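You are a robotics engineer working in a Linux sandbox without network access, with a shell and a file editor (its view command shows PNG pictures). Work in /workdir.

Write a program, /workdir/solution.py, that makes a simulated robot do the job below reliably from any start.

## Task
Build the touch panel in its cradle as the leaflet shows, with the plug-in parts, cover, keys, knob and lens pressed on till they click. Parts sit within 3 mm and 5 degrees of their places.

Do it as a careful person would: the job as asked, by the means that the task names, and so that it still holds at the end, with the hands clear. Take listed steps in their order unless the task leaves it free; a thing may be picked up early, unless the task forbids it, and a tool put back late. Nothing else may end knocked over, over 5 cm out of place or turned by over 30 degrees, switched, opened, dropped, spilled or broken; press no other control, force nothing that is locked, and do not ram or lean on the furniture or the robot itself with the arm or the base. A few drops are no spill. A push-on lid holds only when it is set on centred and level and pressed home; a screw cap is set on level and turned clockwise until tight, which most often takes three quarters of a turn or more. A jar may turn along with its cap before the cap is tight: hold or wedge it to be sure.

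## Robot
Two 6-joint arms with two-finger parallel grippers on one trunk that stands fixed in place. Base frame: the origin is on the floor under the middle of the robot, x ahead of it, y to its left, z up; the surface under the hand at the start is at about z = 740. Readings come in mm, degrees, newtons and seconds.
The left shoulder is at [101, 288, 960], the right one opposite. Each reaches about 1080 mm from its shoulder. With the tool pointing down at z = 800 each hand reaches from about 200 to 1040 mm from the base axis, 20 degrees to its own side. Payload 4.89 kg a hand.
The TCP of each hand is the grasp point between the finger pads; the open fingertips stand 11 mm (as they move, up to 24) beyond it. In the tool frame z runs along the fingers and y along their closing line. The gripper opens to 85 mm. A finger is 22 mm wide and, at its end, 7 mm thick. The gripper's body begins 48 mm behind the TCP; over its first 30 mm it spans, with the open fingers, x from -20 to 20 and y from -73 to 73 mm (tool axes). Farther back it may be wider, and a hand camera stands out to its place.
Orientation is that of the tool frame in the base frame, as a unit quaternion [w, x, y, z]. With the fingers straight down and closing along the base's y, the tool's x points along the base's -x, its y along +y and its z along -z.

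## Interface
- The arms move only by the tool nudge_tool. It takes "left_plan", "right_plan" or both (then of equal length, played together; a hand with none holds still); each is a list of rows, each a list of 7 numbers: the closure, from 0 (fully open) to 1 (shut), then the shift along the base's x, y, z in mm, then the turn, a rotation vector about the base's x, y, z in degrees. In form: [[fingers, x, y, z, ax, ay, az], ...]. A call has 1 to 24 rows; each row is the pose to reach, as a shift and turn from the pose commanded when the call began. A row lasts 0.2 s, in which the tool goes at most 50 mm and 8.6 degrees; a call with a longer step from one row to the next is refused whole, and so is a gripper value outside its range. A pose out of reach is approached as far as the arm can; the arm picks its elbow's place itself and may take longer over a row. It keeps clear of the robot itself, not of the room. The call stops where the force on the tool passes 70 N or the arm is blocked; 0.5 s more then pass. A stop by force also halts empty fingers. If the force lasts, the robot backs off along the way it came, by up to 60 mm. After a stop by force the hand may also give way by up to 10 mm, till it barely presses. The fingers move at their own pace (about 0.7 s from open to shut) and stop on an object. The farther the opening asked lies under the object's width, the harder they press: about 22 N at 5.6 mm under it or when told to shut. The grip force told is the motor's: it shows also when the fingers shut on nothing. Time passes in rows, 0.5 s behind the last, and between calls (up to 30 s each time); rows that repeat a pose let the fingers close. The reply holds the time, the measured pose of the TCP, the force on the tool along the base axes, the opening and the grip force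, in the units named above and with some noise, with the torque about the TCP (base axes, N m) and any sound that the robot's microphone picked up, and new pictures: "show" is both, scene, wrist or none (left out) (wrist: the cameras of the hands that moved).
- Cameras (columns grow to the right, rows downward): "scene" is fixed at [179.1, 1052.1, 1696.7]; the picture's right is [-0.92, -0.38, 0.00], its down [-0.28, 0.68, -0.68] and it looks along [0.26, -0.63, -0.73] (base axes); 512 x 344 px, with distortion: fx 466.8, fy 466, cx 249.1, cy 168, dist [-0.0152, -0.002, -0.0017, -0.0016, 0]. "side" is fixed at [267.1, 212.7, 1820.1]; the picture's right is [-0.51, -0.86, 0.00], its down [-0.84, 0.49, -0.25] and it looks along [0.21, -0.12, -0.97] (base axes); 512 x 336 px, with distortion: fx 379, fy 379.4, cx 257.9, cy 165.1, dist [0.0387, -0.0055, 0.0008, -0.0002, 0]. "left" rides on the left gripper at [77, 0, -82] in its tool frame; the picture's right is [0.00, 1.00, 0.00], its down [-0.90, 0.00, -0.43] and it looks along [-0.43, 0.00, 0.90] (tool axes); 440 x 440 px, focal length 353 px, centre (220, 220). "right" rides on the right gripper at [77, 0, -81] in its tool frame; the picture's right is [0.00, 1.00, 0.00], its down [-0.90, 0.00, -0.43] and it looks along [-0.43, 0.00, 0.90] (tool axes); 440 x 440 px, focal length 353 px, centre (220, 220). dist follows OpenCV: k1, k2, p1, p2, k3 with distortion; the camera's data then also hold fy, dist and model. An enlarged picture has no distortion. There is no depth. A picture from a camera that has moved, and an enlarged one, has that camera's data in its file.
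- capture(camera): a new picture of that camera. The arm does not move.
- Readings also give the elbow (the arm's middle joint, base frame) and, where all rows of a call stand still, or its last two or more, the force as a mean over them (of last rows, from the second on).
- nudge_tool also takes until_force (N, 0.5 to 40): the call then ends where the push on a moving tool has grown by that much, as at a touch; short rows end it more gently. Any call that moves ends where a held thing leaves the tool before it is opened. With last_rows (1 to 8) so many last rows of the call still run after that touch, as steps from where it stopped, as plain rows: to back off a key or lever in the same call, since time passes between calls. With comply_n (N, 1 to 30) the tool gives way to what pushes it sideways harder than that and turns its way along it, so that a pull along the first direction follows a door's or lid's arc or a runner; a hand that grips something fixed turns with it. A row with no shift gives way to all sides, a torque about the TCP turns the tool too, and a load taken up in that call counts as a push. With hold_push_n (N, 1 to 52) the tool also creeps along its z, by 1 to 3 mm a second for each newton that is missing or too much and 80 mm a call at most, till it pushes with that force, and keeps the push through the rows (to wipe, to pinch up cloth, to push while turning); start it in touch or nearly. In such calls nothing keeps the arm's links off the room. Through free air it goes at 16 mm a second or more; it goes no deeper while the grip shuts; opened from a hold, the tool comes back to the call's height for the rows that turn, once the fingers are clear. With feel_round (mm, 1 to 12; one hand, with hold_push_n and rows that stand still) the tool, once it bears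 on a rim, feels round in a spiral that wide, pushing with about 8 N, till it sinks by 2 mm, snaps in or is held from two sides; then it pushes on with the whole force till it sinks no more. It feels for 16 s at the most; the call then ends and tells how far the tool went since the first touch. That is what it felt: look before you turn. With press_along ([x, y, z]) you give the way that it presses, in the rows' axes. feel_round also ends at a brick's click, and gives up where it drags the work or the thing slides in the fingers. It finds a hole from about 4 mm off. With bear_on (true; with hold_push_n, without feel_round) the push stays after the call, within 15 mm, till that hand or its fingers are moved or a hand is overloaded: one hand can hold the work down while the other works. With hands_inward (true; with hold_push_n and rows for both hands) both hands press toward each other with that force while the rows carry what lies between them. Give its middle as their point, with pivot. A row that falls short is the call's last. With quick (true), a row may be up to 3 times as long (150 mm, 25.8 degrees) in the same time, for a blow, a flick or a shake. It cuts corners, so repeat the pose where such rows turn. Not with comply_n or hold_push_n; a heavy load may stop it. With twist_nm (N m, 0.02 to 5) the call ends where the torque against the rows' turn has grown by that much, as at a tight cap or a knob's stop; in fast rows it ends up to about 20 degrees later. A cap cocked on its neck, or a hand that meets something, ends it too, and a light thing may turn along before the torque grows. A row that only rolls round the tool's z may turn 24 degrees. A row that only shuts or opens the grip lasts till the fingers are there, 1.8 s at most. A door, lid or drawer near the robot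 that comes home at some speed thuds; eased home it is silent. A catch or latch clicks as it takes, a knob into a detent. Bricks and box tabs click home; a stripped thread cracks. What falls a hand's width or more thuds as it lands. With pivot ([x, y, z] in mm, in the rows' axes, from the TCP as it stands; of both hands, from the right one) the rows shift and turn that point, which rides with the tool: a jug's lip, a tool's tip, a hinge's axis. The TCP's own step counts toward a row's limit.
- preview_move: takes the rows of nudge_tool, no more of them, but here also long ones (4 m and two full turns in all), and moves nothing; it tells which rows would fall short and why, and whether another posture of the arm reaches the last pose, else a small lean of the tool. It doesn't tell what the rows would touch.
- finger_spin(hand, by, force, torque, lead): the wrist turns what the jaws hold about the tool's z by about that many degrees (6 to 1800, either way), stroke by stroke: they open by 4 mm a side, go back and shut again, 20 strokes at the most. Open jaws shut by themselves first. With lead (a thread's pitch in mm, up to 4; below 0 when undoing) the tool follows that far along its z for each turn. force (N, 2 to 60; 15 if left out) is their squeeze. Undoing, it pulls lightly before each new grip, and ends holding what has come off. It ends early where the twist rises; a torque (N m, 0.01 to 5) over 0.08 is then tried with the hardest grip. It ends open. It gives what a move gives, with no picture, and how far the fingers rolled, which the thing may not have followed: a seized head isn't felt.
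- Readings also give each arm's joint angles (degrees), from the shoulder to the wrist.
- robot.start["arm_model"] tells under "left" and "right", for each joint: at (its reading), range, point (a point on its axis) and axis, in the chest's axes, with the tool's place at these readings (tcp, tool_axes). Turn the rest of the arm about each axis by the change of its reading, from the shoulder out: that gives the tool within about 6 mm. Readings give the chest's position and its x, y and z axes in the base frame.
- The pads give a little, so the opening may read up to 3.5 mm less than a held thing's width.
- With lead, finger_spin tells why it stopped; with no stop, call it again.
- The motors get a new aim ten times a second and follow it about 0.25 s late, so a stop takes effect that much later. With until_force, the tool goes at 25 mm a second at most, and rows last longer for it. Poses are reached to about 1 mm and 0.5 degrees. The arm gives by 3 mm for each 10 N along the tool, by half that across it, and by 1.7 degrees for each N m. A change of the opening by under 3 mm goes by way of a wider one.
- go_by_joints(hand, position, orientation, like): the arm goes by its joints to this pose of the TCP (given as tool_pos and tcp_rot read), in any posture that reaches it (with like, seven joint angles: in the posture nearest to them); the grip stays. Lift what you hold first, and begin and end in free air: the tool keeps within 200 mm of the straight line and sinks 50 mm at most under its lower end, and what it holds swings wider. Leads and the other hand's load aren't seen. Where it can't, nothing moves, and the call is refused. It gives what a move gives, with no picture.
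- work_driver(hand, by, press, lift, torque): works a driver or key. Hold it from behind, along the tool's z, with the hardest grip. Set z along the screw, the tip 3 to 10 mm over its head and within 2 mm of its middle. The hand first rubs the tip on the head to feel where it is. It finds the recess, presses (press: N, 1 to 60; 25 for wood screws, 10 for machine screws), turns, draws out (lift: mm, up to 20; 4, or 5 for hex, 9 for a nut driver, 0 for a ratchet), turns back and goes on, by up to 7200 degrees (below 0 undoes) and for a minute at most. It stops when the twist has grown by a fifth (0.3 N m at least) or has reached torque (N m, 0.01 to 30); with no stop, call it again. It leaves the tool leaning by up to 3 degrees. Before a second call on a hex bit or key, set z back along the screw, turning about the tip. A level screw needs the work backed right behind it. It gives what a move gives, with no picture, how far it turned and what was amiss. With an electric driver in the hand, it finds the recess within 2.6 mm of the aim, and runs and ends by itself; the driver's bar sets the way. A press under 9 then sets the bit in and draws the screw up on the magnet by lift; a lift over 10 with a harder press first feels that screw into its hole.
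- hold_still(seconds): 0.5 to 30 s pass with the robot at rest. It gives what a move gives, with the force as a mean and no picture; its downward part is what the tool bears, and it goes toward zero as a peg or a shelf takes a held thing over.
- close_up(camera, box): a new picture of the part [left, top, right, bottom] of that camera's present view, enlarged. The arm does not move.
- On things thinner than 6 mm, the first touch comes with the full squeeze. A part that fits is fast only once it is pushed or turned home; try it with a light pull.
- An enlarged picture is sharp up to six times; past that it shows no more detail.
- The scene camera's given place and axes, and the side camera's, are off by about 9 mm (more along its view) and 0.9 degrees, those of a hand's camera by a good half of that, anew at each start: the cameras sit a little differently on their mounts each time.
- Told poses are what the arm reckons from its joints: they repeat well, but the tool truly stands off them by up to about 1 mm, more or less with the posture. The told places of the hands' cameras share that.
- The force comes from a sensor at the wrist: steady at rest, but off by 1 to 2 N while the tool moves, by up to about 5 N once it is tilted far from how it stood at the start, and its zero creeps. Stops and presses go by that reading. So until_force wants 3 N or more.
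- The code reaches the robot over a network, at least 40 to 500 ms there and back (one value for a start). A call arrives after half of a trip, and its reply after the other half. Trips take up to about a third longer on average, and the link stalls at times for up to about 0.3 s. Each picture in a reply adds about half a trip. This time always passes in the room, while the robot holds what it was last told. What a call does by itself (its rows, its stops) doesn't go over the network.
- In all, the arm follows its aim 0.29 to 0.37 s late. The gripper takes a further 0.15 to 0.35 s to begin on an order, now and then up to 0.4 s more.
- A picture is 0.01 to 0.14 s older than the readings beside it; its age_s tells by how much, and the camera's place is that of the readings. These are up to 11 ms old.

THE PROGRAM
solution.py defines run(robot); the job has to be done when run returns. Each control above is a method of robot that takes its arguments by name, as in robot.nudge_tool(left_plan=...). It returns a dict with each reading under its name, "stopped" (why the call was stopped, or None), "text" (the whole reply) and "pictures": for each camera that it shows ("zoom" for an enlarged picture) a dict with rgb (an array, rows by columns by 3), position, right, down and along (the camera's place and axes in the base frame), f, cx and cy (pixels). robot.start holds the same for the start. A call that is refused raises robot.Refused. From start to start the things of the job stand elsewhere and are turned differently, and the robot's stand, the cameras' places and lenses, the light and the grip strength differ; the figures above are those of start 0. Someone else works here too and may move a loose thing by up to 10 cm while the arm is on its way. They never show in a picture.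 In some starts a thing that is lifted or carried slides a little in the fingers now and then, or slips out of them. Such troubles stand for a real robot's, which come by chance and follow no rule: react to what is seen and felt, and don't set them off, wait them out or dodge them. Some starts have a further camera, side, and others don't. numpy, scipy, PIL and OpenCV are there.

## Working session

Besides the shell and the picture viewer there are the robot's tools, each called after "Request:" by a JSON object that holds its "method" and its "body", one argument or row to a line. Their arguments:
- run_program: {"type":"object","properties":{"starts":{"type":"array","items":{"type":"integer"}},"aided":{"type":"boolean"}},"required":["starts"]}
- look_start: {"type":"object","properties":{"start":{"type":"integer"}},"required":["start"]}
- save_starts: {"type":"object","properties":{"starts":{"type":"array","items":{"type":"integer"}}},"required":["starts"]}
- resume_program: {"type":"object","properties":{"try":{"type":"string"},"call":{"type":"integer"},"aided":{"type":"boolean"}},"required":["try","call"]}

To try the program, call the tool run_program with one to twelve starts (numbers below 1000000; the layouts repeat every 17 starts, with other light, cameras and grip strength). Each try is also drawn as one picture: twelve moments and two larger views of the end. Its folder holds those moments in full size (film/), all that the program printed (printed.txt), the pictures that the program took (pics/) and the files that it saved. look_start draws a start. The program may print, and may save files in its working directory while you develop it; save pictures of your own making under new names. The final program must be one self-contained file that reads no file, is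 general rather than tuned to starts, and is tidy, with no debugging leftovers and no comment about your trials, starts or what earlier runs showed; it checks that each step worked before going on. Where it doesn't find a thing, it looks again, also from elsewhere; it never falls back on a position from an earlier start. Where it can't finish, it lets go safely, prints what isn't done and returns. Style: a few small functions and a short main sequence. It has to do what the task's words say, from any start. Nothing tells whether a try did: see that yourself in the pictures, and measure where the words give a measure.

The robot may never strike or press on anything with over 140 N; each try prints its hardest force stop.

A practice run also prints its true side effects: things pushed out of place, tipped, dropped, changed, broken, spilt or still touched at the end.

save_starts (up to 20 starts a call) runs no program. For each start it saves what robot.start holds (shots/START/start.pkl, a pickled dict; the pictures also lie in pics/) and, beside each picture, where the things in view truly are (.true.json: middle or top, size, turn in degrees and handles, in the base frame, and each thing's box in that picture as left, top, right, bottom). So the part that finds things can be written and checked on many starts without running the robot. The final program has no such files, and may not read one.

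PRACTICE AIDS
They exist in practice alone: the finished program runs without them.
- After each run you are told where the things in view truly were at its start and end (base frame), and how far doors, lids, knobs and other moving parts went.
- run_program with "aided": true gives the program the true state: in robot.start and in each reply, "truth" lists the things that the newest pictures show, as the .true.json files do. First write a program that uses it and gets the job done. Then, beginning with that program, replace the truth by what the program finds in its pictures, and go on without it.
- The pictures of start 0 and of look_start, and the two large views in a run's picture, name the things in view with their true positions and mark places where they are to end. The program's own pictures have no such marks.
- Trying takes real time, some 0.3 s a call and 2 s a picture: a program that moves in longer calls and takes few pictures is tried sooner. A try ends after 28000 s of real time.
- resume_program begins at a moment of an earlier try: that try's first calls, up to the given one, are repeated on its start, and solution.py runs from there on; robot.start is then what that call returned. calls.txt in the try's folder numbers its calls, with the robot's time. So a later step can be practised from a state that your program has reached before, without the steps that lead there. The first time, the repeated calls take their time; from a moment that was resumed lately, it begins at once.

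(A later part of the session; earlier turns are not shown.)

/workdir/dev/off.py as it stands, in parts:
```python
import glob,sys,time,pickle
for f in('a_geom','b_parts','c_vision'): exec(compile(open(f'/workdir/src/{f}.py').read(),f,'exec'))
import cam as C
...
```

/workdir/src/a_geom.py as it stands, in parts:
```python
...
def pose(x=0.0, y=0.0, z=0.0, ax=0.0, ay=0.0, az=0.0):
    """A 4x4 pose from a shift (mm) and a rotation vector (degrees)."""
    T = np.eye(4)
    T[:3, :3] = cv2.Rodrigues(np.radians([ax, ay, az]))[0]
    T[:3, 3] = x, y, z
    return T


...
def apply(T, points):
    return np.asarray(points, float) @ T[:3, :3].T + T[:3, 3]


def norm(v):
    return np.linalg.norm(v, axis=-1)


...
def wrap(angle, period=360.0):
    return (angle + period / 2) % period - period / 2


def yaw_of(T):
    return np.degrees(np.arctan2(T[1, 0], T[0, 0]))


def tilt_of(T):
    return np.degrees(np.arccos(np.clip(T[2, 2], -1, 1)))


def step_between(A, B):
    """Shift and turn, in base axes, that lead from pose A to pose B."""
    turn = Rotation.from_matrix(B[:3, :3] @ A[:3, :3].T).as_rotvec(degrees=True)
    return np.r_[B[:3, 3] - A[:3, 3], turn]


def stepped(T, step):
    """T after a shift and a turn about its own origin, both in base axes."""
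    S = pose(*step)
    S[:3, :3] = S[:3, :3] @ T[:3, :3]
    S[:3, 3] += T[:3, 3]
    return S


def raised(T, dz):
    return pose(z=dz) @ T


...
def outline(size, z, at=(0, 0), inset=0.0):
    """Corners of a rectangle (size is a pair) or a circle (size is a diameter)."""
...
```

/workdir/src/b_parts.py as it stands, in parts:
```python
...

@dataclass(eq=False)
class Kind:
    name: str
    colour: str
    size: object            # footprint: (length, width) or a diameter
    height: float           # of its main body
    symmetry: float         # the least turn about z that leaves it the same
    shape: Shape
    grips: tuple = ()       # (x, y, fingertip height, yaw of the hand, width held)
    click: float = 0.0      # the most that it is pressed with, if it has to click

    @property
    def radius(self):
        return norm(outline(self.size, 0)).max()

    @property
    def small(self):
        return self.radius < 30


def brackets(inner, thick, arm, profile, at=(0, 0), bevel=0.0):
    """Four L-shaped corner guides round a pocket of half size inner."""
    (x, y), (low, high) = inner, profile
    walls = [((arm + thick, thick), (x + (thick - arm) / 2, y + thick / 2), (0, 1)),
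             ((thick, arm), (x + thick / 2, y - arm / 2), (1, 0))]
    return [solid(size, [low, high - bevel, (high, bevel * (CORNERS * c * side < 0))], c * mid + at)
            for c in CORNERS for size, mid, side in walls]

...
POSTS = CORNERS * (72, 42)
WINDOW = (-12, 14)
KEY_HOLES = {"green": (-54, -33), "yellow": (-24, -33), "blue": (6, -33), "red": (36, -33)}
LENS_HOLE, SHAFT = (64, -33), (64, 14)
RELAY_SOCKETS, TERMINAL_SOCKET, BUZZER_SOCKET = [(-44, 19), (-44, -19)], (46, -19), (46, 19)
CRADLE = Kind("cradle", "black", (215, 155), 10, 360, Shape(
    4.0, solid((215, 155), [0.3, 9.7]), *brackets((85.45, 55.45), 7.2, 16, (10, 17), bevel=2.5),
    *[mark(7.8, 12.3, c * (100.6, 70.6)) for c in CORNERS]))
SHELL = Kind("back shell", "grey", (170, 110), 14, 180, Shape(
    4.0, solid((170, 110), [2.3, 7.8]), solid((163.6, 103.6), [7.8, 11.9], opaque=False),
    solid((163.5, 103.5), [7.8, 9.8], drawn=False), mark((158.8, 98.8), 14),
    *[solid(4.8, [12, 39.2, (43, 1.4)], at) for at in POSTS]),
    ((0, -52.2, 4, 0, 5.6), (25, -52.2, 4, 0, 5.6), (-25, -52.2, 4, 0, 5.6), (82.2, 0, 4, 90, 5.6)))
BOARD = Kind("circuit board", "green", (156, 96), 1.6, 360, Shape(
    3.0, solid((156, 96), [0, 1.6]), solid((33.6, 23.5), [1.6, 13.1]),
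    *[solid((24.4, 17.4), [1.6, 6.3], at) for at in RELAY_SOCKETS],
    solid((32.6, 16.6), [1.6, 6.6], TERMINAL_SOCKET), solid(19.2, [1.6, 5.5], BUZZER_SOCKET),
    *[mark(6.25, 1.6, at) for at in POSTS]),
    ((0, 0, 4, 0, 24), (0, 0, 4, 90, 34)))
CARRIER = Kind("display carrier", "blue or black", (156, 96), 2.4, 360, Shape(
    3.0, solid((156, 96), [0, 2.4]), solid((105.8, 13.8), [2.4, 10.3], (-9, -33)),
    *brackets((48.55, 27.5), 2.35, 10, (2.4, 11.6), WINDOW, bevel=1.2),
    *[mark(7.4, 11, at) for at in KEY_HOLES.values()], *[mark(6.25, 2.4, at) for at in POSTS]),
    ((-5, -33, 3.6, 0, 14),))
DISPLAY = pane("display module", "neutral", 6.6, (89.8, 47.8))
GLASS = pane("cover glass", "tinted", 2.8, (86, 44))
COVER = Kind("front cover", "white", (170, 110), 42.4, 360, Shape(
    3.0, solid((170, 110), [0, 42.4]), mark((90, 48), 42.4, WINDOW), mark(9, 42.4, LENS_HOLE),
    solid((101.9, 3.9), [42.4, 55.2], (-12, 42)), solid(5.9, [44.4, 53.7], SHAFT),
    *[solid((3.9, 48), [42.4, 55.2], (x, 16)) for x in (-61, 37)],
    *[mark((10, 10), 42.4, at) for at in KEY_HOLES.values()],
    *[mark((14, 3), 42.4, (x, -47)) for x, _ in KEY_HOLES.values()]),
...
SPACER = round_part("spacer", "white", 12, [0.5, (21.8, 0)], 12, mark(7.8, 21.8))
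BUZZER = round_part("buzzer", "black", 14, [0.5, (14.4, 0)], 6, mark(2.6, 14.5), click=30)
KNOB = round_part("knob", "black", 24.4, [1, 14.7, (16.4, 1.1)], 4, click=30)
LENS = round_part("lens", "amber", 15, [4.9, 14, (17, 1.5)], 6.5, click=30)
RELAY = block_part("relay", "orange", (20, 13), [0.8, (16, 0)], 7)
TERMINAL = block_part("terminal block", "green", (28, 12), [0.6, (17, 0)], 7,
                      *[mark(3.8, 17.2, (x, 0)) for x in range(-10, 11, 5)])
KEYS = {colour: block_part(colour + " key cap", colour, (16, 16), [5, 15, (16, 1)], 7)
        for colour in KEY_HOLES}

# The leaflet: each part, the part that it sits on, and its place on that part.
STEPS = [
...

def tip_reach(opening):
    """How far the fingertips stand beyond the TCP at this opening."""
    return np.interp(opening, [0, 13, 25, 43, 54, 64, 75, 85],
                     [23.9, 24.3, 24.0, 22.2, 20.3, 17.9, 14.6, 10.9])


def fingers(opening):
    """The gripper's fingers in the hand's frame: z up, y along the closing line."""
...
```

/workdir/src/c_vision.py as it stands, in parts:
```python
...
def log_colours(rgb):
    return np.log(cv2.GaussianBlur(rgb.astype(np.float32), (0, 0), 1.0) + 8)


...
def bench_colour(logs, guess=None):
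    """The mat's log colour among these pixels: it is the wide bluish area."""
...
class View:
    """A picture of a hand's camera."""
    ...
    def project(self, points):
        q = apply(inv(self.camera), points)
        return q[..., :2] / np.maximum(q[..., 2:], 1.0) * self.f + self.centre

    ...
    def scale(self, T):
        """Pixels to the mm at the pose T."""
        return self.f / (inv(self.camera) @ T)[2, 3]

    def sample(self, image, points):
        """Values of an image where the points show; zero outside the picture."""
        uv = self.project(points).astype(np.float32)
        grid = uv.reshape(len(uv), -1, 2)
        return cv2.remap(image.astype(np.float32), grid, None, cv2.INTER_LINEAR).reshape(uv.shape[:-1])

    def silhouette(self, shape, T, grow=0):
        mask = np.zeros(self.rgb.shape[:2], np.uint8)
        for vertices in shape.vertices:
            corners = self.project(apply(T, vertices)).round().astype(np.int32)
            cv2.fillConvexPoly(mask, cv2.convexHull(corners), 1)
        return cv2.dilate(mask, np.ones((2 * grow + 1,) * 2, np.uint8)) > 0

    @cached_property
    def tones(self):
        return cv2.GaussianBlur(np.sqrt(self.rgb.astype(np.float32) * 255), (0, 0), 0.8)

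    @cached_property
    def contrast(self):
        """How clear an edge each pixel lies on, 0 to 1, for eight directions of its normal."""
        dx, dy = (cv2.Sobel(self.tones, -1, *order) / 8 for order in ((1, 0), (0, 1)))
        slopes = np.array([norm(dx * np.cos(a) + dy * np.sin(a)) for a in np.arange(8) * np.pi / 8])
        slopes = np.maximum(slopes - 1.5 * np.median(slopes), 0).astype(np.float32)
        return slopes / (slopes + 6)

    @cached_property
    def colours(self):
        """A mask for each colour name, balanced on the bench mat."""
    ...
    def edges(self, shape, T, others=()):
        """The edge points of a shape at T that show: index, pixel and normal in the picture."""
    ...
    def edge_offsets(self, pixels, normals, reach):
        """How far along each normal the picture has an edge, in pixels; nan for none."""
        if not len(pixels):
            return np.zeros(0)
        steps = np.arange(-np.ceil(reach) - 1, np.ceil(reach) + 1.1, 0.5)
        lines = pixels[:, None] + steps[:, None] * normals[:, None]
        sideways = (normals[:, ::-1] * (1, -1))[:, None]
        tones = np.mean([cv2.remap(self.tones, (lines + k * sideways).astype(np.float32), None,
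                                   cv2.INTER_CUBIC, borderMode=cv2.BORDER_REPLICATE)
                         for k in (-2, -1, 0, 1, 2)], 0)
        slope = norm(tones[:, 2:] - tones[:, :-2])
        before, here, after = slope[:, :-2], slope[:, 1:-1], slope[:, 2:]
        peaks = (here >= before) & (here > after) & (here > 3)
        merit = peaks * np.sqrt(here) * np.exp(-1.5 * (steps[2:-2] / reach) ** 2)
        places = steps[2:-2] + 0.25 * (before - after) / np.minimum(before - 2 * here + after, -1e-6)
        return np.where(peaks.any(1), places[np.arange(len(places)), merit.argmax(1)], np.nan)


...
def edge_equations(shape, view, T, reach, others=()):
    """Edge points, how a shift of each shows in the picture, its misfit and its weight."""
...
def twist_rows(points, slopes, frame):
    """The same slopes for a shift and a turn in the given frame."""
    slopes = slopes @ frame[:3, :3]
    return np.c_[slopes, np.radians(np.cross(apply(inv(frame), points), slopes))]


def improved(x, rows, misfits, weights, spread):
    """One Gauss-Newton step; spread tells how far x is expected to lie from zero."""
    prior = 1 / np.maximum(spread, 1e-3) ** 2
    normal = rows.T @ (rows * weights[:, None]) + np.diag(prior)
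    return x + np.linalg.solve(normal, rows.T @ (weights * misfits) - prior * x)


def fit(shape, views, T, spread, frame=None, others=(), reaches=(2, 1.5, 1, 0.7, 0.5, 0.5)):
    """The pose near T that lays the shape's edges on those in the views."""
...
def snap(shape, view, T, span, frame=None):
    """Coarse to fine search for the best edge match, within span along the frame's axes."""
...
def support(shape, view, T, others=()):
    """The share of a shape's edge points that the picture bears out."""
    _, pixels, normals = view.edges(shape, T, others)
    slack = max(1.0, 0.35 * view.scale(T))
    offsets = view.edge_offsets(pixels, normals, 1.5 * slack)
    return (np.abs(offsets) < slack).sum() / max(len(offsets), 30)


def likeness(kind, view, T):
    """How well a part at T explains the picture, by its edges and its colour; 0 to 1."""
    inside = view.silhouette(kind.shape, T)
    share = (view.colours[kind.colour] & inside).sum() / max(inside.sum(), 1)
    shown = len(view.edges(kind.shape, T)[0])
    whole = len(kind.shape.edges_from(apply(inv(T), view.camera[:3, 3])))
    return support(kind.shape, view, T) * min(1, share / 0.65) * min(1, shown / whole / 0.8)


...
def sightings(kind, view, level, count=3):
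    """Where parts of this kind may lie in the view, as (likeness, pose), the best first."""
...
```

```bash
cd /workdir/src && python3 - <<'E'
s=open('c_vision.py').read()
s=s.replace('''    @cached_property
    def contrast(self):''','''    @cached_property
    def grain(self):
        return np.percentile(norm(np.diff(self.tones, axis=0)), 40)

    @cached_property
    def contrast(self):''')
s=s.replace("(here > 3)","(here > 2 + 2 * self.grain)")
s=s.replace('''    share = (view.colours[kind.colour] & inside).sum() / max(inside.sum(), 1)
''','''    gap = 1 + int(view.scale(T))
    band = view.silhouette(kind.shape, T, 3 * gap) & ~view.silhouette(kind.shape, T, gap)
    share, spill = ((view.colours[kind.colour] & m).sum() / max(m.sum(), 1) for m in (inside, band))
''').replace("* min(1, share / 0.65) *","* min(1, share / 0.65) * (1 - spill / 2) *")
open('c_vision.py','w').write(s)
s=open('b_parts.py').read()
a=s.index('# The leaflet:');b=s.index('def tip_reach')
s=s[:a]+'''
@dataclass(eq=False)
class Step:
    kind: Kind
    host: Kind              # the part that it sits on
    seat: np.ndarray        # its pose on that part
    entry: float            # how far over its seat it first meets something


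STEPS = [
    Step(SHELL, CRADLE, pose(0, 0, 10), 7),
    Step(BOARD, SHELL, pose(0, 0, 10), 33),
    Step(BUZZER, BOARD, pose(*BUZZER_SOCKET, 1.6), 4),
    Step(TERMINAL, BOARD, pose(*TERMINAL_SOCKET, 1.6), 5),
    *[Step(RELAY, BOARD, pose(*at, 1.6), 5) for at in RELAY_SOCKETS],
    *[Step(SPACER, SHELL, pose(*at, 11.6), 31.4) for at in POSTS],
    Step(CARRIER, SHELL, pose(0, 0, 33.6), 9.4),
    Step(DISPLAY, CARRIER, pose(*WINDOW, 2.4), 9.4),
    Step(GLASS, CARRIER, pose(*WINDOW, 9.2), 3),
    Step(COVER, SHELL, pose(0, 0, 8), 38),
    *[Step(KEYS[colour], COVER, pose(*at, 37.4), 5) for colour, at in KEY_HOLES.items()],
    Step(LENS, COVER, pose(*LENS_HOLE, 37.4), 5),
    Step(KNOB, COVER, pose(*SHAFT, 44.4), 9.5),
]


'''+s[b:]
open('b_parts.py','w').write(s)
E
cat > d_hand.py <<'E'
# ---------------------------------------------------------------- the arms
# A hand's frame is its tool's, turned so that z points up; its camera looks along x.

TOOL_TO_HAND = np.diag([-1.0, 1.0, -1.0, 1.0])
FULL_OPENING = 85.0
ARM_OFFSET = 133.0          # how far the wrist stands beside the plane of its arm
ARM_REACH = 865.0           # of the upright hand, from the arm's first axis


class Setback(Exception):
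    """Something didn't work out; the step may be tried again."""


class Hand:
    def __init__(self, robot, name):
        self.robot, self.name, self.side = robot, name, 1 if name == "left" else -1
        start = robot.start
        first_axis = np.array(start["arm_model"][name]["point"][0]) @ np.array(start["chest axes"])
        self.base = (first_axis + start["chest position"])[:2]
        self.mount, self.mat, self.cradle, self.clicks = np.eye(4), None, None, 0
        self.read(start)
        self.aim, self.closure = self.at, 0.0
        self.first_view = View(self, start["pictures"].get(name) or self.picture())

    def read(self, reply):
        w, x, y, z = reply[self.name + "_tcp_rot"]
        turn = Rotation.from_quat([x, y, z, w]).as_rotvec(degrees=True)
        self.at = pose(*reply[self.name + "_tool_pos"], *turn) @ TOOL_TO_HAND
        self.opening = reply[self.name + "_grip_width"]
        self.clicks += "click" in reply["text"]

    def distance(self, T):
        return norm(T[:2, 3] - self.base)

    def heading(self, T):
        """The hand's yaw at T that leaves the wrist in the middle of its range."""
        dx, dy = T[:2, 3] - self.base
        beside = np.arcsin(min(1, ARM_OFFSET / np.hypot(dx, dy)))
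        return np.degrees(np.arctan2(dy, dx) + self.side * beside)

    def route(self, A, goals, pace, turn_pace):
        """Poses along straight legs through the goals, turning the way the wrist can."""
        def numbers(T):
            yaw = self.heading(T) + wrap(yaw_of(T) - self.heading(T))
            return np.r_[step_between(pose(az=yaw), T), yaw]

        poses = []
        for a, b in zip(map(numbers, (A, *goals)), map(numbers, goals)):
            count = int(max(norm((b - a)[:3]) / pace, norm((b - a)[3:]) / turn_pace)) + 1
            poses += [pose(*q[:6]) @ pose(az=q[6]) for q in np.linspace(a, b, count + 1)[1:]]
        return poses

    def plan(self, poses):
        return {self.name + "_plan": [[self.closure, *step_between(self.aim, T).tolist()] for T in poses]}

    def can_go(self, *goals):
        try:
            reply = self.robot.preview_move(**self.plan(self.route(self.aim, goals, 500, 80)))
        except self.robot.Refused:
            return False
        return "fall short" not in reply["text"]

    def move(self, *goals, pace=45, opening=None, rest=0, **options):
        """Goes through the goals; returns why the robot stopped, or None."""
        if opening is not None:
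            self.closure = float(np.clip(1 - opening / FULL_OPENING, 0, 1))
        poses = self.route(self.aim, goals, pace, 8) + [goals[-1]] * rest
        for first in range(0, len(poses), 21):
            rows = poses[first:first + 21]
            reply = self.robot.nudge_tool(**self.plan(rows), **options)
            self.read(reply)
            if reply["stopped"] or norm(step_between(self.at, rows[-1])) > 3.5:
                self.aim = self.at
                return reply["stopped"] or "fell short"
            self.aim = rows[-1]
        return None

    def go(self, *goals, **options):
        """A move through free air."""
        stopped = self.move(*goals, **options)
        if stopped == "fell short":
            stopped = self.move(goals[-1], **options)
        if stopped:
            raise Setback(f"the {self.name} hand didn't get there ({stopped})")

    def settle(self, goal):
        """Corrects the aim until the hand truly stands at the goal."""
        for _ in range(4):
            error = step_between(self.at, goal)
            if norm(error[:2]) < 0.25 and abs(error[2]) < 1 and norm(error[3:]) < 0.3:
                break
            self.go(stepped(self.aim, error), pace=5, rest=1)

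    def set_opening(self, opening):
        self.go(self.aim, opening=opening, rest=2)

    def push_down(self, depth, force, pace=2.0):
        """Sinks by depth at most, till the push has grown by force; tells if it has."""
        start = self.aim
        stopped = self.move(raised(start, -depth), pace=pace, until_force=force)
        if stopped:
            self.aim = raised(start, self.at[2, 3] - start[2, 3])
        return bool(stopped)

    def picture(self):
        return self.robot.capture(camera=self.name)["pictures"][self.name]

    def look(self, T=None, radius=None):
        """A new view, enlarged on the ball of that radius round T if one is given."""
        if T is not None:
            whole = self.first_view
            as_then = whole.hand_at @ inv(self.at) @ T
            half = max(radius * whole.scale(as_then), whole.size[0] / 12)
            if half < 0.47 * whole.size.min():
                middle = whole.project(as_then[:3, 3]).clip(half, whole.size - half)
                box = np.r_[middle - half, middle - half].astype(int) + (0, 0, int(2 * half), int(2 * half))
                return View(self, self.robot.close_up(camera=self.name, box=box.tolist())["pictures"]["zoom"])
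        return View(self, self.picture())

    def view_from_above(self, T, height, radius=None, yaw=None, slant=12):
        """Takes the open hand to where its camera sees T from that height, and looks."""
        yaw = yaw_of(self.aim) if yaw is None else yaw
        ahead = 77 - height * np.tan(np.radians(slant))
        for turn in (0, 45, -45, 90, -90, 135, -135, 180):
            goal = pose(*T[:2, 3], T[2, 3] + height - 82, az=yaw + turn) @ pose(ahead)
            if self.can_go(goal):
                self.go(goal, opening=FULL_OPENING, rest=2)
                return self.look(T if radius else None, radius)
        raise Setback(f"the {self.name} hand can't look at {T[:2, 3].round()}")
E
cat > e_job.py <<'E'
# ---------------------------------------------------------------- the bench

BENCH_Z = 740.0
TRAVEL = 110.0              # height of the fingertips over the bench between places


def calibrate(hand, cradle):
    """Finds how the hand's camera truly sits, and where the cradle is for this hand."""
    views = [hand.view_from_above(raised(cradle, 10), height, None, hand.heading(cradle) + turn, slant)
             for turn, height, slant in ((0, 330, 15), (0, 210, 28), (-70, 230, 10), (-140, 260, 25),
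                                         (70, 280, 30), (140, 220, 15))]
    cradle = snap(CRADLE.shape, views[0], cradle, (15, 15, 10, 0, 0, 3))
    seen = [snap(CRADLE.shape, v, cradle, (18, 18, 6, 0, 0, 2)) for v in views]
    seen = [fit(CRADLE.shape, [v], T, (5, 5, 5, 1, 1, 1)) for v, T in zip(views, seen)]
    good = [(v, T) for v, T in zip(views, seen) if support(CRADLE.shape, v, T) > 0.5]
    if len(good) < 4:
        raise Setback("the cradle doesn't show clearly")
    hand.go(pose(*cradle[:2, 3], BENCH_Z + 50, az=yaw_of(hand.aim)), opening=20, rest=2)
    if not hand.push_down(28, 4, 1.5):
        raise Setback("the cradle wasn't felt")
    cradle = pose(*cradle[:2, 3], hand.at[2, 3] - tip_reach(hand.opening) - CRADLE.height, az=yaw_of(cradle))
    hand.go(raised(hand.aim, TRAVEL))
    rough, before, x = cradle, hand.mount, np.zeros(12)
    for reach in (None, None, None, 2, 1.5, 1, 1, 0.7, 0.7):
        rows, misfits, weights = [], [], []
        for view, T in good:
            if reach:
                points, slopes, misfit, weight = edge_equations(CRADLE.shape, view, cradle, reach)
            else:
                corners = np.repeat(outline(CRADLE.size, 10), 3, 0)
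                points, slopes, weight = apply(cradle, corners), np.tile(np.eye(3), (4, 1)), np.ones(12)
                misfit = ((apply(view.camera @ inv(view.told @ before) @ T, corners) - points) * slopes).sum(1)
            rows.append(np.c_[twist_rows(points, slopes, cradle), -twist_rows(points, slopes, view.camera)])
            misfits.append(misfit)
            weights.append(weight)
        x = improved(x, *map(np.concatenate, (rows, misfits, weights)),
                     (20, 20, 0, 0.03, 0.03, 3, 8, 8, 8, 1, 1, 1))
        cradle, hand.mount = rough @ pose(*x[:6]), before @ pose(*x[6:])
    hand.cradle = cradle
    log('calib', hand.name, x.round(2), cradle[:3, 3].round(2), [round(support(CRADLE.shape, v, cradle), 2) for v in views])


class Bench:
    """Both hands and what they have seen."""

    def __init__(self, robot):
        self.hands = [Hand(robot, "left"), Hand(robot, "right")]
        self.views, self.leads, self.surveys = [], {}, 0
        self.built = {CRADLE: np.eye(4)}

    def take(self, hand):
        """Gets the other hand out of this one's way."""
        for other in self.hands:
            parked = pose(other.base[0] + 330, other.base[1] + other.side * 270, BENCH_Z + 320, az=other.side * 30)
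            if other is not hand and norm(step_between(other.aim, parked)) > 10:
                other.go(parked)
        return hand

    def survey(self):
        """Pictures the whole bench from above, each time from other places."""
        dx, dy = ((0, 0), (100, 130), (-50, -110))[self.surveys % 3]
        self.views, self.leads, self.surveys = [], {}, self.surveys + 1
        for hand, columns in zip(self.hands[::-1], ((-450, -170), (670, 390, 110))):
            self.take(hand)
            stops = [(590, y) for y in columns] + [(330, y) for y in columns[::-1]]
            views = []
            for x, y in stops:
                hand.move(pose(x + dx, y + dy, BENCH_Z + 320), opening=FULL_OPENING, rest=1)
                views.append(hand.look())
            hand.mat = bench_colour(np.array([log_colours(v.rgb[:280]) for v in views]), hand.mat)
            self.views += views

    def candidates(self, kind):
        """Places where the survey shows something like this kind of part, the likeliest first."""
        if kind not in self.leads:
            count = {SPACER: 7, RELAY: 3}.get(kind, 2)
            found = [s for v in self.views for s in sightings(kind, v, BENCH_Z, count)]
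            self.leads[kind] = leads = []
            for merit, T in sorted(found, key=lambda s: -s[0]):
                if merit > 0.3 and all(norm(T[:2, 3] - U[:2, 3]) > 15 for _, U in leads):
                    leads.append((merit, T))
            log('leads', kind.name, [(round(m, 2), T[:2, 3].round().tolist()) for m, T in leads[:6]])
        return self.leads[kind]

    def find_cradle(self):
        if not self.candidates(CRADLE):
            raise Setback("the cradle isn't in sight")
        cradle = self.candidates(CRADLE)[0][1]
        label = np.array([(x, -71, 10) for x in range(-18, 19)])
        cradle = max((cradle, cradle @ pose(az=180)), key=lambda T: sum(
            v.sample(v.colours["white"], apply(T, label)).sum() for v in self.views))
        for hand in self.hands:
            calibrate(self.take(hand), cradle)
            cradle = hand.cradle


# ---------------------------------------------------------------- picking up

def middle(kind, T):
    return T @ pose(z=kind.height / 2)


def inspect(hand, kind, rough):
    """Looks closely where a part should lie; returns its pose and the views."""
    level = hand.cradle[2, 3]
    height, radius = (220, 70) if kind.small else (270, kind.radius + 45)
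    views = [hand.view_from_above(pose(*rough[:2, 3], level + kind.height / 2), height, radius, slant=12 if kind.small else 18)]
    found = sightings(kind, views[0], level)
    log('inspect', kind.name, [(round(m, 2), T[:2, 3].round(1).tolist()) for m, T in found])
    found = [s for s in found if s[0] > 0.5]
    if not found:
        return None, views
    T = min(found, key=lambda s: norm(s[1][:2, 3] - rough[:2, 3]))[1]
    if kind in (DISPLAY, GLASS):
        hand.go(hand.aim @ pose(-60, 0, -30), rest=2)
        views.append(hand.look(T, radius))
        tries = []
        for ax, ay in product((-10, 0, 10), (-7, 0, 7)):
            U = snap(kind.shape, views[0], pose(*T[:2, 3], level + 5, az=yaw_of(T)) @ pose(ax=ax, ay=ay), (4, 4, 6, 0, 0, 3))
            U = fit(kind.shape, views, U, (5, 5, 5, 8, 8, 5), reaches=(3, 2, 2, 1.5, 1, 1, 0.7, 0.5))
            tries.append((sum(likeness(kind, v, U) for v in views), U))
        T = max(tries, key=lambda s: s[0])[1]
        log('pane', [round(m, 2) for m, _ in tries], show(T))
    return T, views


def hand_on(T, grip, flip):
    """The hand's pose when it holds a part at T by this grip."""
    x, y, tips, yaw, width = grip
    return T @ pose(x, y, tips + tip_reach(width), az=yaw + flip)


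def grip_opening(kind, width):
    return width + (10 if kind.small or width > 40 else 12)


def crowding(kind, T, at, opening, views):
    """How much of the fingers and the camera would stand where no view shows free room."""
    tip = -tip_reach(opening)
    probes = [(x, side * (opening / 2 + y), tip + z, weight) for side in (-1, 1)
              for xs, y, z, weight in (((-11, -5, 0, 5, 11), 2, 0, 1), ((-11, -5, 0, 5, 11), 7, 0, 1),
                                       ((-8, 0, 8), 13, 6, 1), ((-15, 15), 4, 0, 0.3),
                                       ((-13, -5, 5, 13), 18, 6, 0.2), ((-17, 0, 17), 31, 38, 0.3))
              for x in xs] + [(-100, y, 75, 0.5) for y in (-20, 0, 20)]
    probes = np.array(probes)
    points = apply(at, probes[:, :3])
    free = np.max([v.sample(v.colours["bench"] | v.silhouette(kind.shape, T, 2), points) for v in views], 0)
    return ((1 - free) * probes[:, 3]).sum()


def at_travel(hand, T):
    return raised(T, hand.cradle[2, 3] + TRAVEL + 24 - T[2, 3])


def choose_grasp(bench, hand, step, T, views):
    """The freest grasp that the arm can take to the seat: part's pose, hand's pose, width, seat."""
    kind, host = step.kind, hand.cradle @ bench.built[step.host]
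    turns = np.arange(0, 360, kind.symmetry)
    options = []
    for turn, (rank, grip), flip in product(turns, enumerate(kind.grips), (0,) if kind.small else (0, 180)):
        part = T @ pose(az=turn)
        at, opening = hand_on(part, grip, flip), grip_opening(kind, grip[4])
        tips = apply(at, outline((22, grip[4] + 14), -tip_reach(grip[4])))
        at = raised(at, max(0, hand.cradle[2, 3] + 0.6 - tips[:, 2].min()))
        cost = crowding(kind, T, at, opening, views + bench.views) + 0.2 * rank
        for seat_turn in turns if kind.symmetry >= 90 else (0, 90, 180, 270):
            seat = step.seat @ pose(az=seat_turn)
            if step.host is COVER and seat_turn % 180:
                continue
            there = host @ seat @ inv(part) @ at
            twists = np.abs([wrap(yaw_of(H) - hand.heading(H)) for H in (at, there)])
            if twists.max() < 168:
                options.append((cost + ((twists / 150) ** 2).sum() + abs(wrap(yaw_of(at) - yaw_of(there))) / 400, part, at, there, grip[4], seat))
    for cost, part, at, there, width, seat in sorted(options, key=lambda o: o[0])[:25]:
        if hand.can_go(at_travel(hand, at), at, at_travel(hand, at), at_travel(hand, there), there):
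            log('grasp', round(cost, 2), show(at), show(there), width)
            return part, at, width, seat
    raise Setback(f"no grasp of the {kind.name} is in reach")


def pick(hand, kind, T, at, width):
    """Grips the part at T and lifts it; returns its pose in the hand."""
    hover = raised(at, 45)
    hand.go(at_travel(hand, at), hover, opening=grip_opening(kind, width), rest=2)
    view = hand.look(middle(kind, T), kind.radius + 12)
    seen = fit(kind.shape, [view], T, (1, 1, 0.2, 0, 0, 0 if np.isscalar(kind.size) else 1))
    log('hover', step_between(T, seen).round(2), round(support(kind.shape, view, seen), 2), round(likeness(kind, view, seen), 2))
    if support(kind.shape, view, seen) < 0.35:
        raise Setback(f"the {kind.name} isn't there any more")
    hand.settle(hover)
    if hand.push_down(hand.at[2, 3] - at[2, 3], 4, 4):
        log('bump', step_between(hand.at, at).round(1))
        hand.go(raised(hand.aim, 1.0))
    hand.set_opening(width - 12)
    log('gripped', hand.opening, width, step_between(hand.at, at).round(2))
    if not max(0.7, width - 4.5) < hand.opening < width + 1.5:
        raise Setback(f"the fingers closed to {hand.opening} mm, not on the {kind.name}")
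    held = inv(hand.at) @ T
    hand.go(raised(hand.aim, 15), pace=6)
    hand.go(at_travel(hand, hand.aim), pace=30)
    return held


# ---------------------------------------------------------------- putting in

def see_held(kind, view, held):
    """How the part truly sits in the fingers."""
    pinch = view.hand_at @ pose(z=5 - tip_reach(view.hand.opening))
    expected = view.hand_at @ held
    spread = (3, 1, 3, 1, 6, 0 if np.isscalar(kind.size) else 1)
    tries = [fit(kind.shape, [view], T, spread, pinch, reaches=(1.5, 1, 1, 0.7, 0.5, 0.3, 0.3))
             for T in (expected, snap(kind.shape, view, expected, (6, 0, 6, 0, 12, 0), pinch))]
    log('held', [((step_between(held, inv(view.hand_at) @ T)).round(2).tolist(), round(support(kind.shape, view, T), 2)) for T in tries])
    return inv(view.hand_at) @ max(tries, key=lambda T: support(kind.shape, view, T))


def put_in(bench, hand, step, seat, held, width):
    kind, host = step.kind, hand.cradle @ bench.built[step.host]
    hand.go(at_travel(hand, host @ seat @ inv(held)), pace=35)
    for attempt in range(3):
        hand.go(raised(host @ seat @ inv(held), step.entry + 8), pace=20, rest=2)
        view = hand.look(middle(kind, hand.at @ held), 30 if kind.small else 200)
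        held = see_held(kind, view, held)
        others = [(kind.shape, hand.at @ held)]
        seen = fit(step.host.shape, [view], host, (0.7, 0.7, 0.1, 0, 0, 0.1), host @ seat, others, (1.5, 1, 0.7, 0.5, 0.3))
        log('host', step_between(host @ seat, seen @ seat).round(2), round(support(step.host.shape, view, seen, others), 2), len(view.edges(step.host.shape, seen, others)[0]))
        goal = host @ seat @ inv(held)
        hand.settle(raised(goal, step.entry + 3))
        log('settled', step_between(goal, hand.at).round(2))
        clicks = hand.clicks
        hand.push_down(step.entry + 9, 8, 1.5)
        gap = hand.at[2, 3] - goal[2, 3]
        log('down', step_between(goal, hand.at).round(2), hand.clicks - clicks)
        if gap < min(step.entry - 1.5, 4):
            if kind.click:
                hand.push_down(gap + 12, 25, 1.0)
                log('pressed', step_between(goal, hand.at).round(2), hand.clicks - clicks)
            break
    hand.set_opening(width + 6)
    hand.go(raised(hand.aim, 15), pace=8)
    hand.go(at_travel(hand, hand.aim))


def check(bench, hand, step):
    kind, target = step.kind, hand.cradle @ bench.built[step.host] @ step.seat
    view = hand.view_from_above(middle(kind, target), 200 if kind.small else 260, kind.radius + 12, slant=20)
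    T = fit(kind.shape, [view], target, (2, 2, 2, 1, 1, 0 if np.isscalar(kind.size) else 2))
    log('CHECK', kind.name, step_between(target, T).round(2), round(support(kind.shape, view, T), 2), round(likeness(kind, view, T), 2))
    T = fit(kind.shape, [view], target, (2, 2, 0, 0, 0, 0 if np.isscalar(kind.size) else 2))
    bench.built[kind] = inv(hand.cradle) @ T


def do_step(bench, step):
    kind = step.kind
    target = bench.hands[0].cradle @ bench.built[step.host] @ step.seat
    leads = bench.candidates(kind)
    while leads:
        rough = leads.pop(0)[1]
        hand = bench.take(min(bench.hands, key=lambda h: max(h.distance(rough), h.distance(target))))
        T, views = inspect(hand, kind, rough)
        if T is not None:
            T, at, width, seat = choose_grasp(bench, hand, step, T, views)
            held = pick(hand, kind, T, at, width)
            put_in(bench, hand, step, seat, held, width)
            check(bench, hand, step)
            return
    raise Setback(f"no {kind.name} is in sight")


def run(robot):
    bench = Bench(robot)
    bench.survey()
    bench.find_cradle()
    for step in STEPS:
        log('=====', step.kind.name)
        do_step(bench, step)
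E
cat > z_dev.py <<'E'
import time as _time, traceback as _tb, pickle as _pk
np.set_printoptions(suppress=True, linewidth=200, legacy='1.25')
_S = dict(n=0, t=0.0, views={})
def log(*a): print(f"[{_S['n']} {_S['t']:.0f}s]", *a, flush=True)
def show(T): return f"({T[0,3]:.1f} {T[1,3]:.1f} {T[2,3]:.1f} yaw {yaw_of(T):.1f} tilt {tilt_of(T):.1f})"
class _Spy:
    def __init__(s, robot): s._r = robot; s.start = robot.start; s.Refused = robot.Refused; s.f = open('calls_full.txt', 'w')
    def __getattr__(s, name):
        def call(**k):
            r = getattr(s._r, name)(**k); _S['n'] += 1; _S['t'] = r.get('t', _S['t'])
            h = 'left' if 'left_plan' in k else 'right'
            extra = [l for l in r['text'].split('\n') if not l.startswith(('left_', 'right_', 'chest', 't:', 'left joints', 'right joints', 'stops so far'))]
            last = np.round(k[h + '_plan'][-1], 2).tolist() if h + '_plan' in k else ''
            print(_S['n'], _S['t'], name, h if last else '', len(k.get(h + '_plan', [])), last, {a: b for a, b in k.items() if 'plan' not in a}, '->', *([r.get(h + x) for x in ('_tool_pos', '_force', '_grip_width', '_gripper_force')] if 't' in r else []), extra, file=s.f, flush=True)
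            for l in extra:
                if name == 'nudge_tool' and 'as much as was asked' not in l: log('   >>', l[:150])
            return r
        return call
_init = View.__init__
def _vinit(self, hand, picture):
    _init(self, hand, picture); self.n = _S['n']
    _S['views'][_S['n']] = dict(hand=hand.name, at=hand.at, opening=hand.opening, mount=hand.mount, mat=hand.mat, cradle=hand.cradle, position=picture['position'], f=picture['f'])
View.__init__ = _vinit
def keep(**k): _S['views'].setdefault('keep', []).append(dict(n=_S['n'], **k))
_run = run
def run(robot):
    t0 = _time.time()
    try: _run(_Spy(robot))
    except Exception: print(_tb.format_exc())
    _pk.dump(_S['views'], open('meta.pkl', 'wb'))
    log('real', round(_time.time() - t0), 'cpu', round(_time.process_time()))
    print(' ' * 2100 + '.')
E
cat > ../build.sh <<'E'
#!/bin/bash
# build.sh dev|final
cd /workdir && python3 - "$1" <<'P'
import sys,re
s='\n\n'.join(open(f'src/{f}.py').read().rstrip('\n')+'\n' for f in('a_geom','b_parts','c_vision','d_hand','e_job'))
if sys.argv[1]=='final': s=re.sub(r'(?m)^ *(log|keep)\(.*\n','',s)
else:
    s+='\n\n'+open('src/z_dev.py').read()
    if sys.argv[1]!='dev': s+='\n\n'+open(f'src/{sys.argv[1]}.py').read()
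compile(s,'solution.py','exec');open('solution.py','w').write(s);print(len(s.split('\n')),'lines')
P
E
chmod +x ../build.sh; ../build.sh dev
```

```text
989 lines
```

Request:
{"method": "run_program", "body": {
  "starts": [7,12]
}}

```text
start 7: the program ran to its end; ended at 1148 s after 643 calls; force stops 0; side effects: none; picture: runs/007_start7/film.png
truly, at the start (base frame, mm): back shell middle [615.0, 361.0, 761.0], turned -93.0 degrees; circuit board middle [474.0, 373.0, 747.0], turned 84.0 degrees; spacer middle [392.0, 80.0, 751.0], turned 139.0 degrees; spacer middle [683.0, 160.0, 751.0], turned -88.0 degrees; spacer middle [450.0, -244.0, 751.0], turned -100.0 degrees; spacer middle [704.0, -56.0, 751.0], turned -129.0 degrees; display carrier middle [476.0, -132.0, 746.0], turned -87.0 degrees; display module middle [591.0, 505.0, 751.0], turned 1.0 degrees; cover glass middle [612.0, -308.0, 749.0], turned -1.0 degrees; relay middle [443.0, 530.0, 748.0], turned 165.0 degrees; relay middle [582.0, 236.0, 748.0], turned -9.0 degrees; terminal block middle [344.0, 272.0, 748.0], turned 114.0 degrees; buzzer middle [681.0, 114.0, 747.0], turned -33.0 degrees; front cover middle [620.0, -135.0, 768.0], turned -90.0 degrees; green key cap middle [390.0, -6.0, 748.0], turned -31.0 degrees; yellow key cap middle [545.0, -18.0, 748.0], turned -83.0 degrees
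truly, at the end (base frame, mm): back shell middle [560.0, 100.0, 771.0], turned -90.0 degrees; circuit board middle [561.0, 99.0, 767.0], turned -90.0 degrees; spacer middle [518.0, 172.0, 773.0], turned 168.0 degrees; spacer middle [603.0, 28.0, 773.0], turned -88.0 degrees; spacer middle [602.0, 172.0, 773.0], turned -159.0 degrees; spacer middle [519.0, 28.0, 773.0], turned -127.0 degrees; display carrier middle [560.0, 99.0, 790.0], turned -90.0 degrees; display module middle [573.0, 111.0, 790.0], turned -90.0 degrees; cover glass middle [574.0, 112.0, 795.0], turned 90.0 degrees; relay middle [542.0, 143.0, 770.0], turned 91.0 degrees; relay middle [580.0, 143.0, 770.0], turned -89.0 degrees; terminal block middle [542.0, 53.0, 770.0], turned 91.0 degrees; buzzer middle [580.0, 53.0, 769.0], turned -33.0 degrees; front cover middle [560.0, 100.0, 786.0], turned -90.0 degrees; green key cap middle [527.0, 154.0, 804.0], turned -90.0 degrees; yellow key cap middle [527.0, 124.0, 804.0], turned -90.0 degrees
]
[630 1125s] host [ 0.07  0.06  0.   -0.    0.    0.  ] 0.8 27
[634 1131s] settled [ 0.28 -0.75 12.96  0.39 -0.11  0.01]
[635 1135s]    >> heard: snap
[635 1135s] down [ 0.08 -0.55 -0.34  0.23  0.05  0.01] 0
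[636 1138s]    >> heard: pop
[636 1138s] pressed [ 0.18 -0.95 -4.24  0.23 -0.11  0.01] 0
[643 1147s] CHECK knob [-0.07 -0.83 -0.9  -0.23  0.21 -0.  ] 0.92 0.92
[643 1147s] real 1097 cpu 80
                                                                                                                                                                                                                                                                                                                                                                                                                                                                                                                                                                                                                                                                                                                                                                                                                                                                                                                                                                                                                                                                                                                                                                                                                                                                                                                                                                                                                                                                                                                                                                                                                                                                                                                                                                                                                                                                                                                                                                                                                                                                                                                                                                                    .

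start 12: the program ran to its end; ended at 168 s after 107 calls; force stops 0; side effects: none; picture: runs/007_start12/film.png
truly, at the start (base frame, mm): back shell middle [526.0, 301.0, 761.0], turned -83.0 degrees; circuit board middle [388.0, 283.0, 747.0], turned -94.0 degrees; spacer middle [318.0, 416.0, 751.0], turned -80.0 degrees; spacer middle [312.0, -69.0, 751.0], turned -134.0 degrees; spacer middle [277.0, 220.0, 751.0], turned 127.0 degrees; spacer middle [593.0, 77.0, 751.0], turned 155.0 degrees; display carrier middle [366.0, -191.0, 746.0], turned -89.0 degrees; display module middle [490.0, 450.0, 751.0], turned 0.0 degrees; cover glass middle [529.0, -346.0, 749.0], turned -1.0 degrees; relay middle [312.0, 14.0, 748.0], turned -152.0 degrees; relay middle [239.0, -181.0, 748.0], turned 57.0 degrees; terminal block middle [292.0, 65.0, 748.0], turned -130.0 degrees; buzzer middle [601.0, -9.0, 747.0], turned -21.0 degrees; front cover middle [511.0, -204.0, 768.0], turned -98.0 degrees; green key cap middle [323.0, -304.0, 748.0], turned 99.0 degrees; yellow key cap middle [249.0, -315.0, 748.0], turned -58.0 degrees
truly, at the end (base frame, mm): back shell middle [460.0, 50.0, 771.0], turned -90.0 degrees; circuit board middle [473.0, 290.0, 747.0], turned -94.0 degrees; spacer middle [318.0, 416.0, 751.0], turned -80.0 degrees; spacer middle [277.0, 220.0, 751.0], turned 127.0 degrees; spacer middle [593.0, 77.0, 751.0], turned 155.0 degrees; display carrier middle [366.0, -191.0, 746.0], turned -89.0 degrees; display module middle [490.0, 450.0, 751.0], turned 0.0 degrees; cover glass middle [529.0, -346.0, 749.0], turned -1.0 degrees; relay middle [312.0, 14.0, 748.0], turned -152.0 degrees; relay middle [239.0, -181.0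, 748.0], turned 57.0 degrees; terminal block middle [292.0, 65.0, 748.0], turned -130.0 degrees; buzzer middle [601.0, -9.0, 747.0], turned -21.0 degrees; front cover middle [511.0, -204.0, 768.0], turned -98.0 degrees; green key cap middle [323.0, -304.0, 748.0], turned 99.0 degrees; yellow key cap middle [249.0, -315.0, 748.0], turned -58.0 degrees; blue key cap middle [310.0, -394.0, 748.0], turned -66.0 degrees
py(robot))
         ~~~~^^^^^^^^^^^^^
  File "solution.py", line 954, in run
    do_step(bench, step)
    ~~~~~~~^^^^^^^^^^^^^
  File "solution.py", line 941, in do_step
    held = pick(hand, kind, T, at, width)
  File "solution.py", line 867, in pick
    raise Setback(f"the {kind.name} isn't there any more")
<run_path>.Setback: the circuit board isn't there any more

[107 168s] real 113 cpu 17
                                                                                                                                                                                                                                                                                                                                                                                                                                                                                                                                                                                                                                                                                                                                                                                                                                                                                                                                                                                                                                                                                                                                                                                                                                                                                                                                                                                                                                                                                                                                                                                                                                              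                                                                                                                                                                                                                                                                                                                                                                                                                                                                                                                                      .
```

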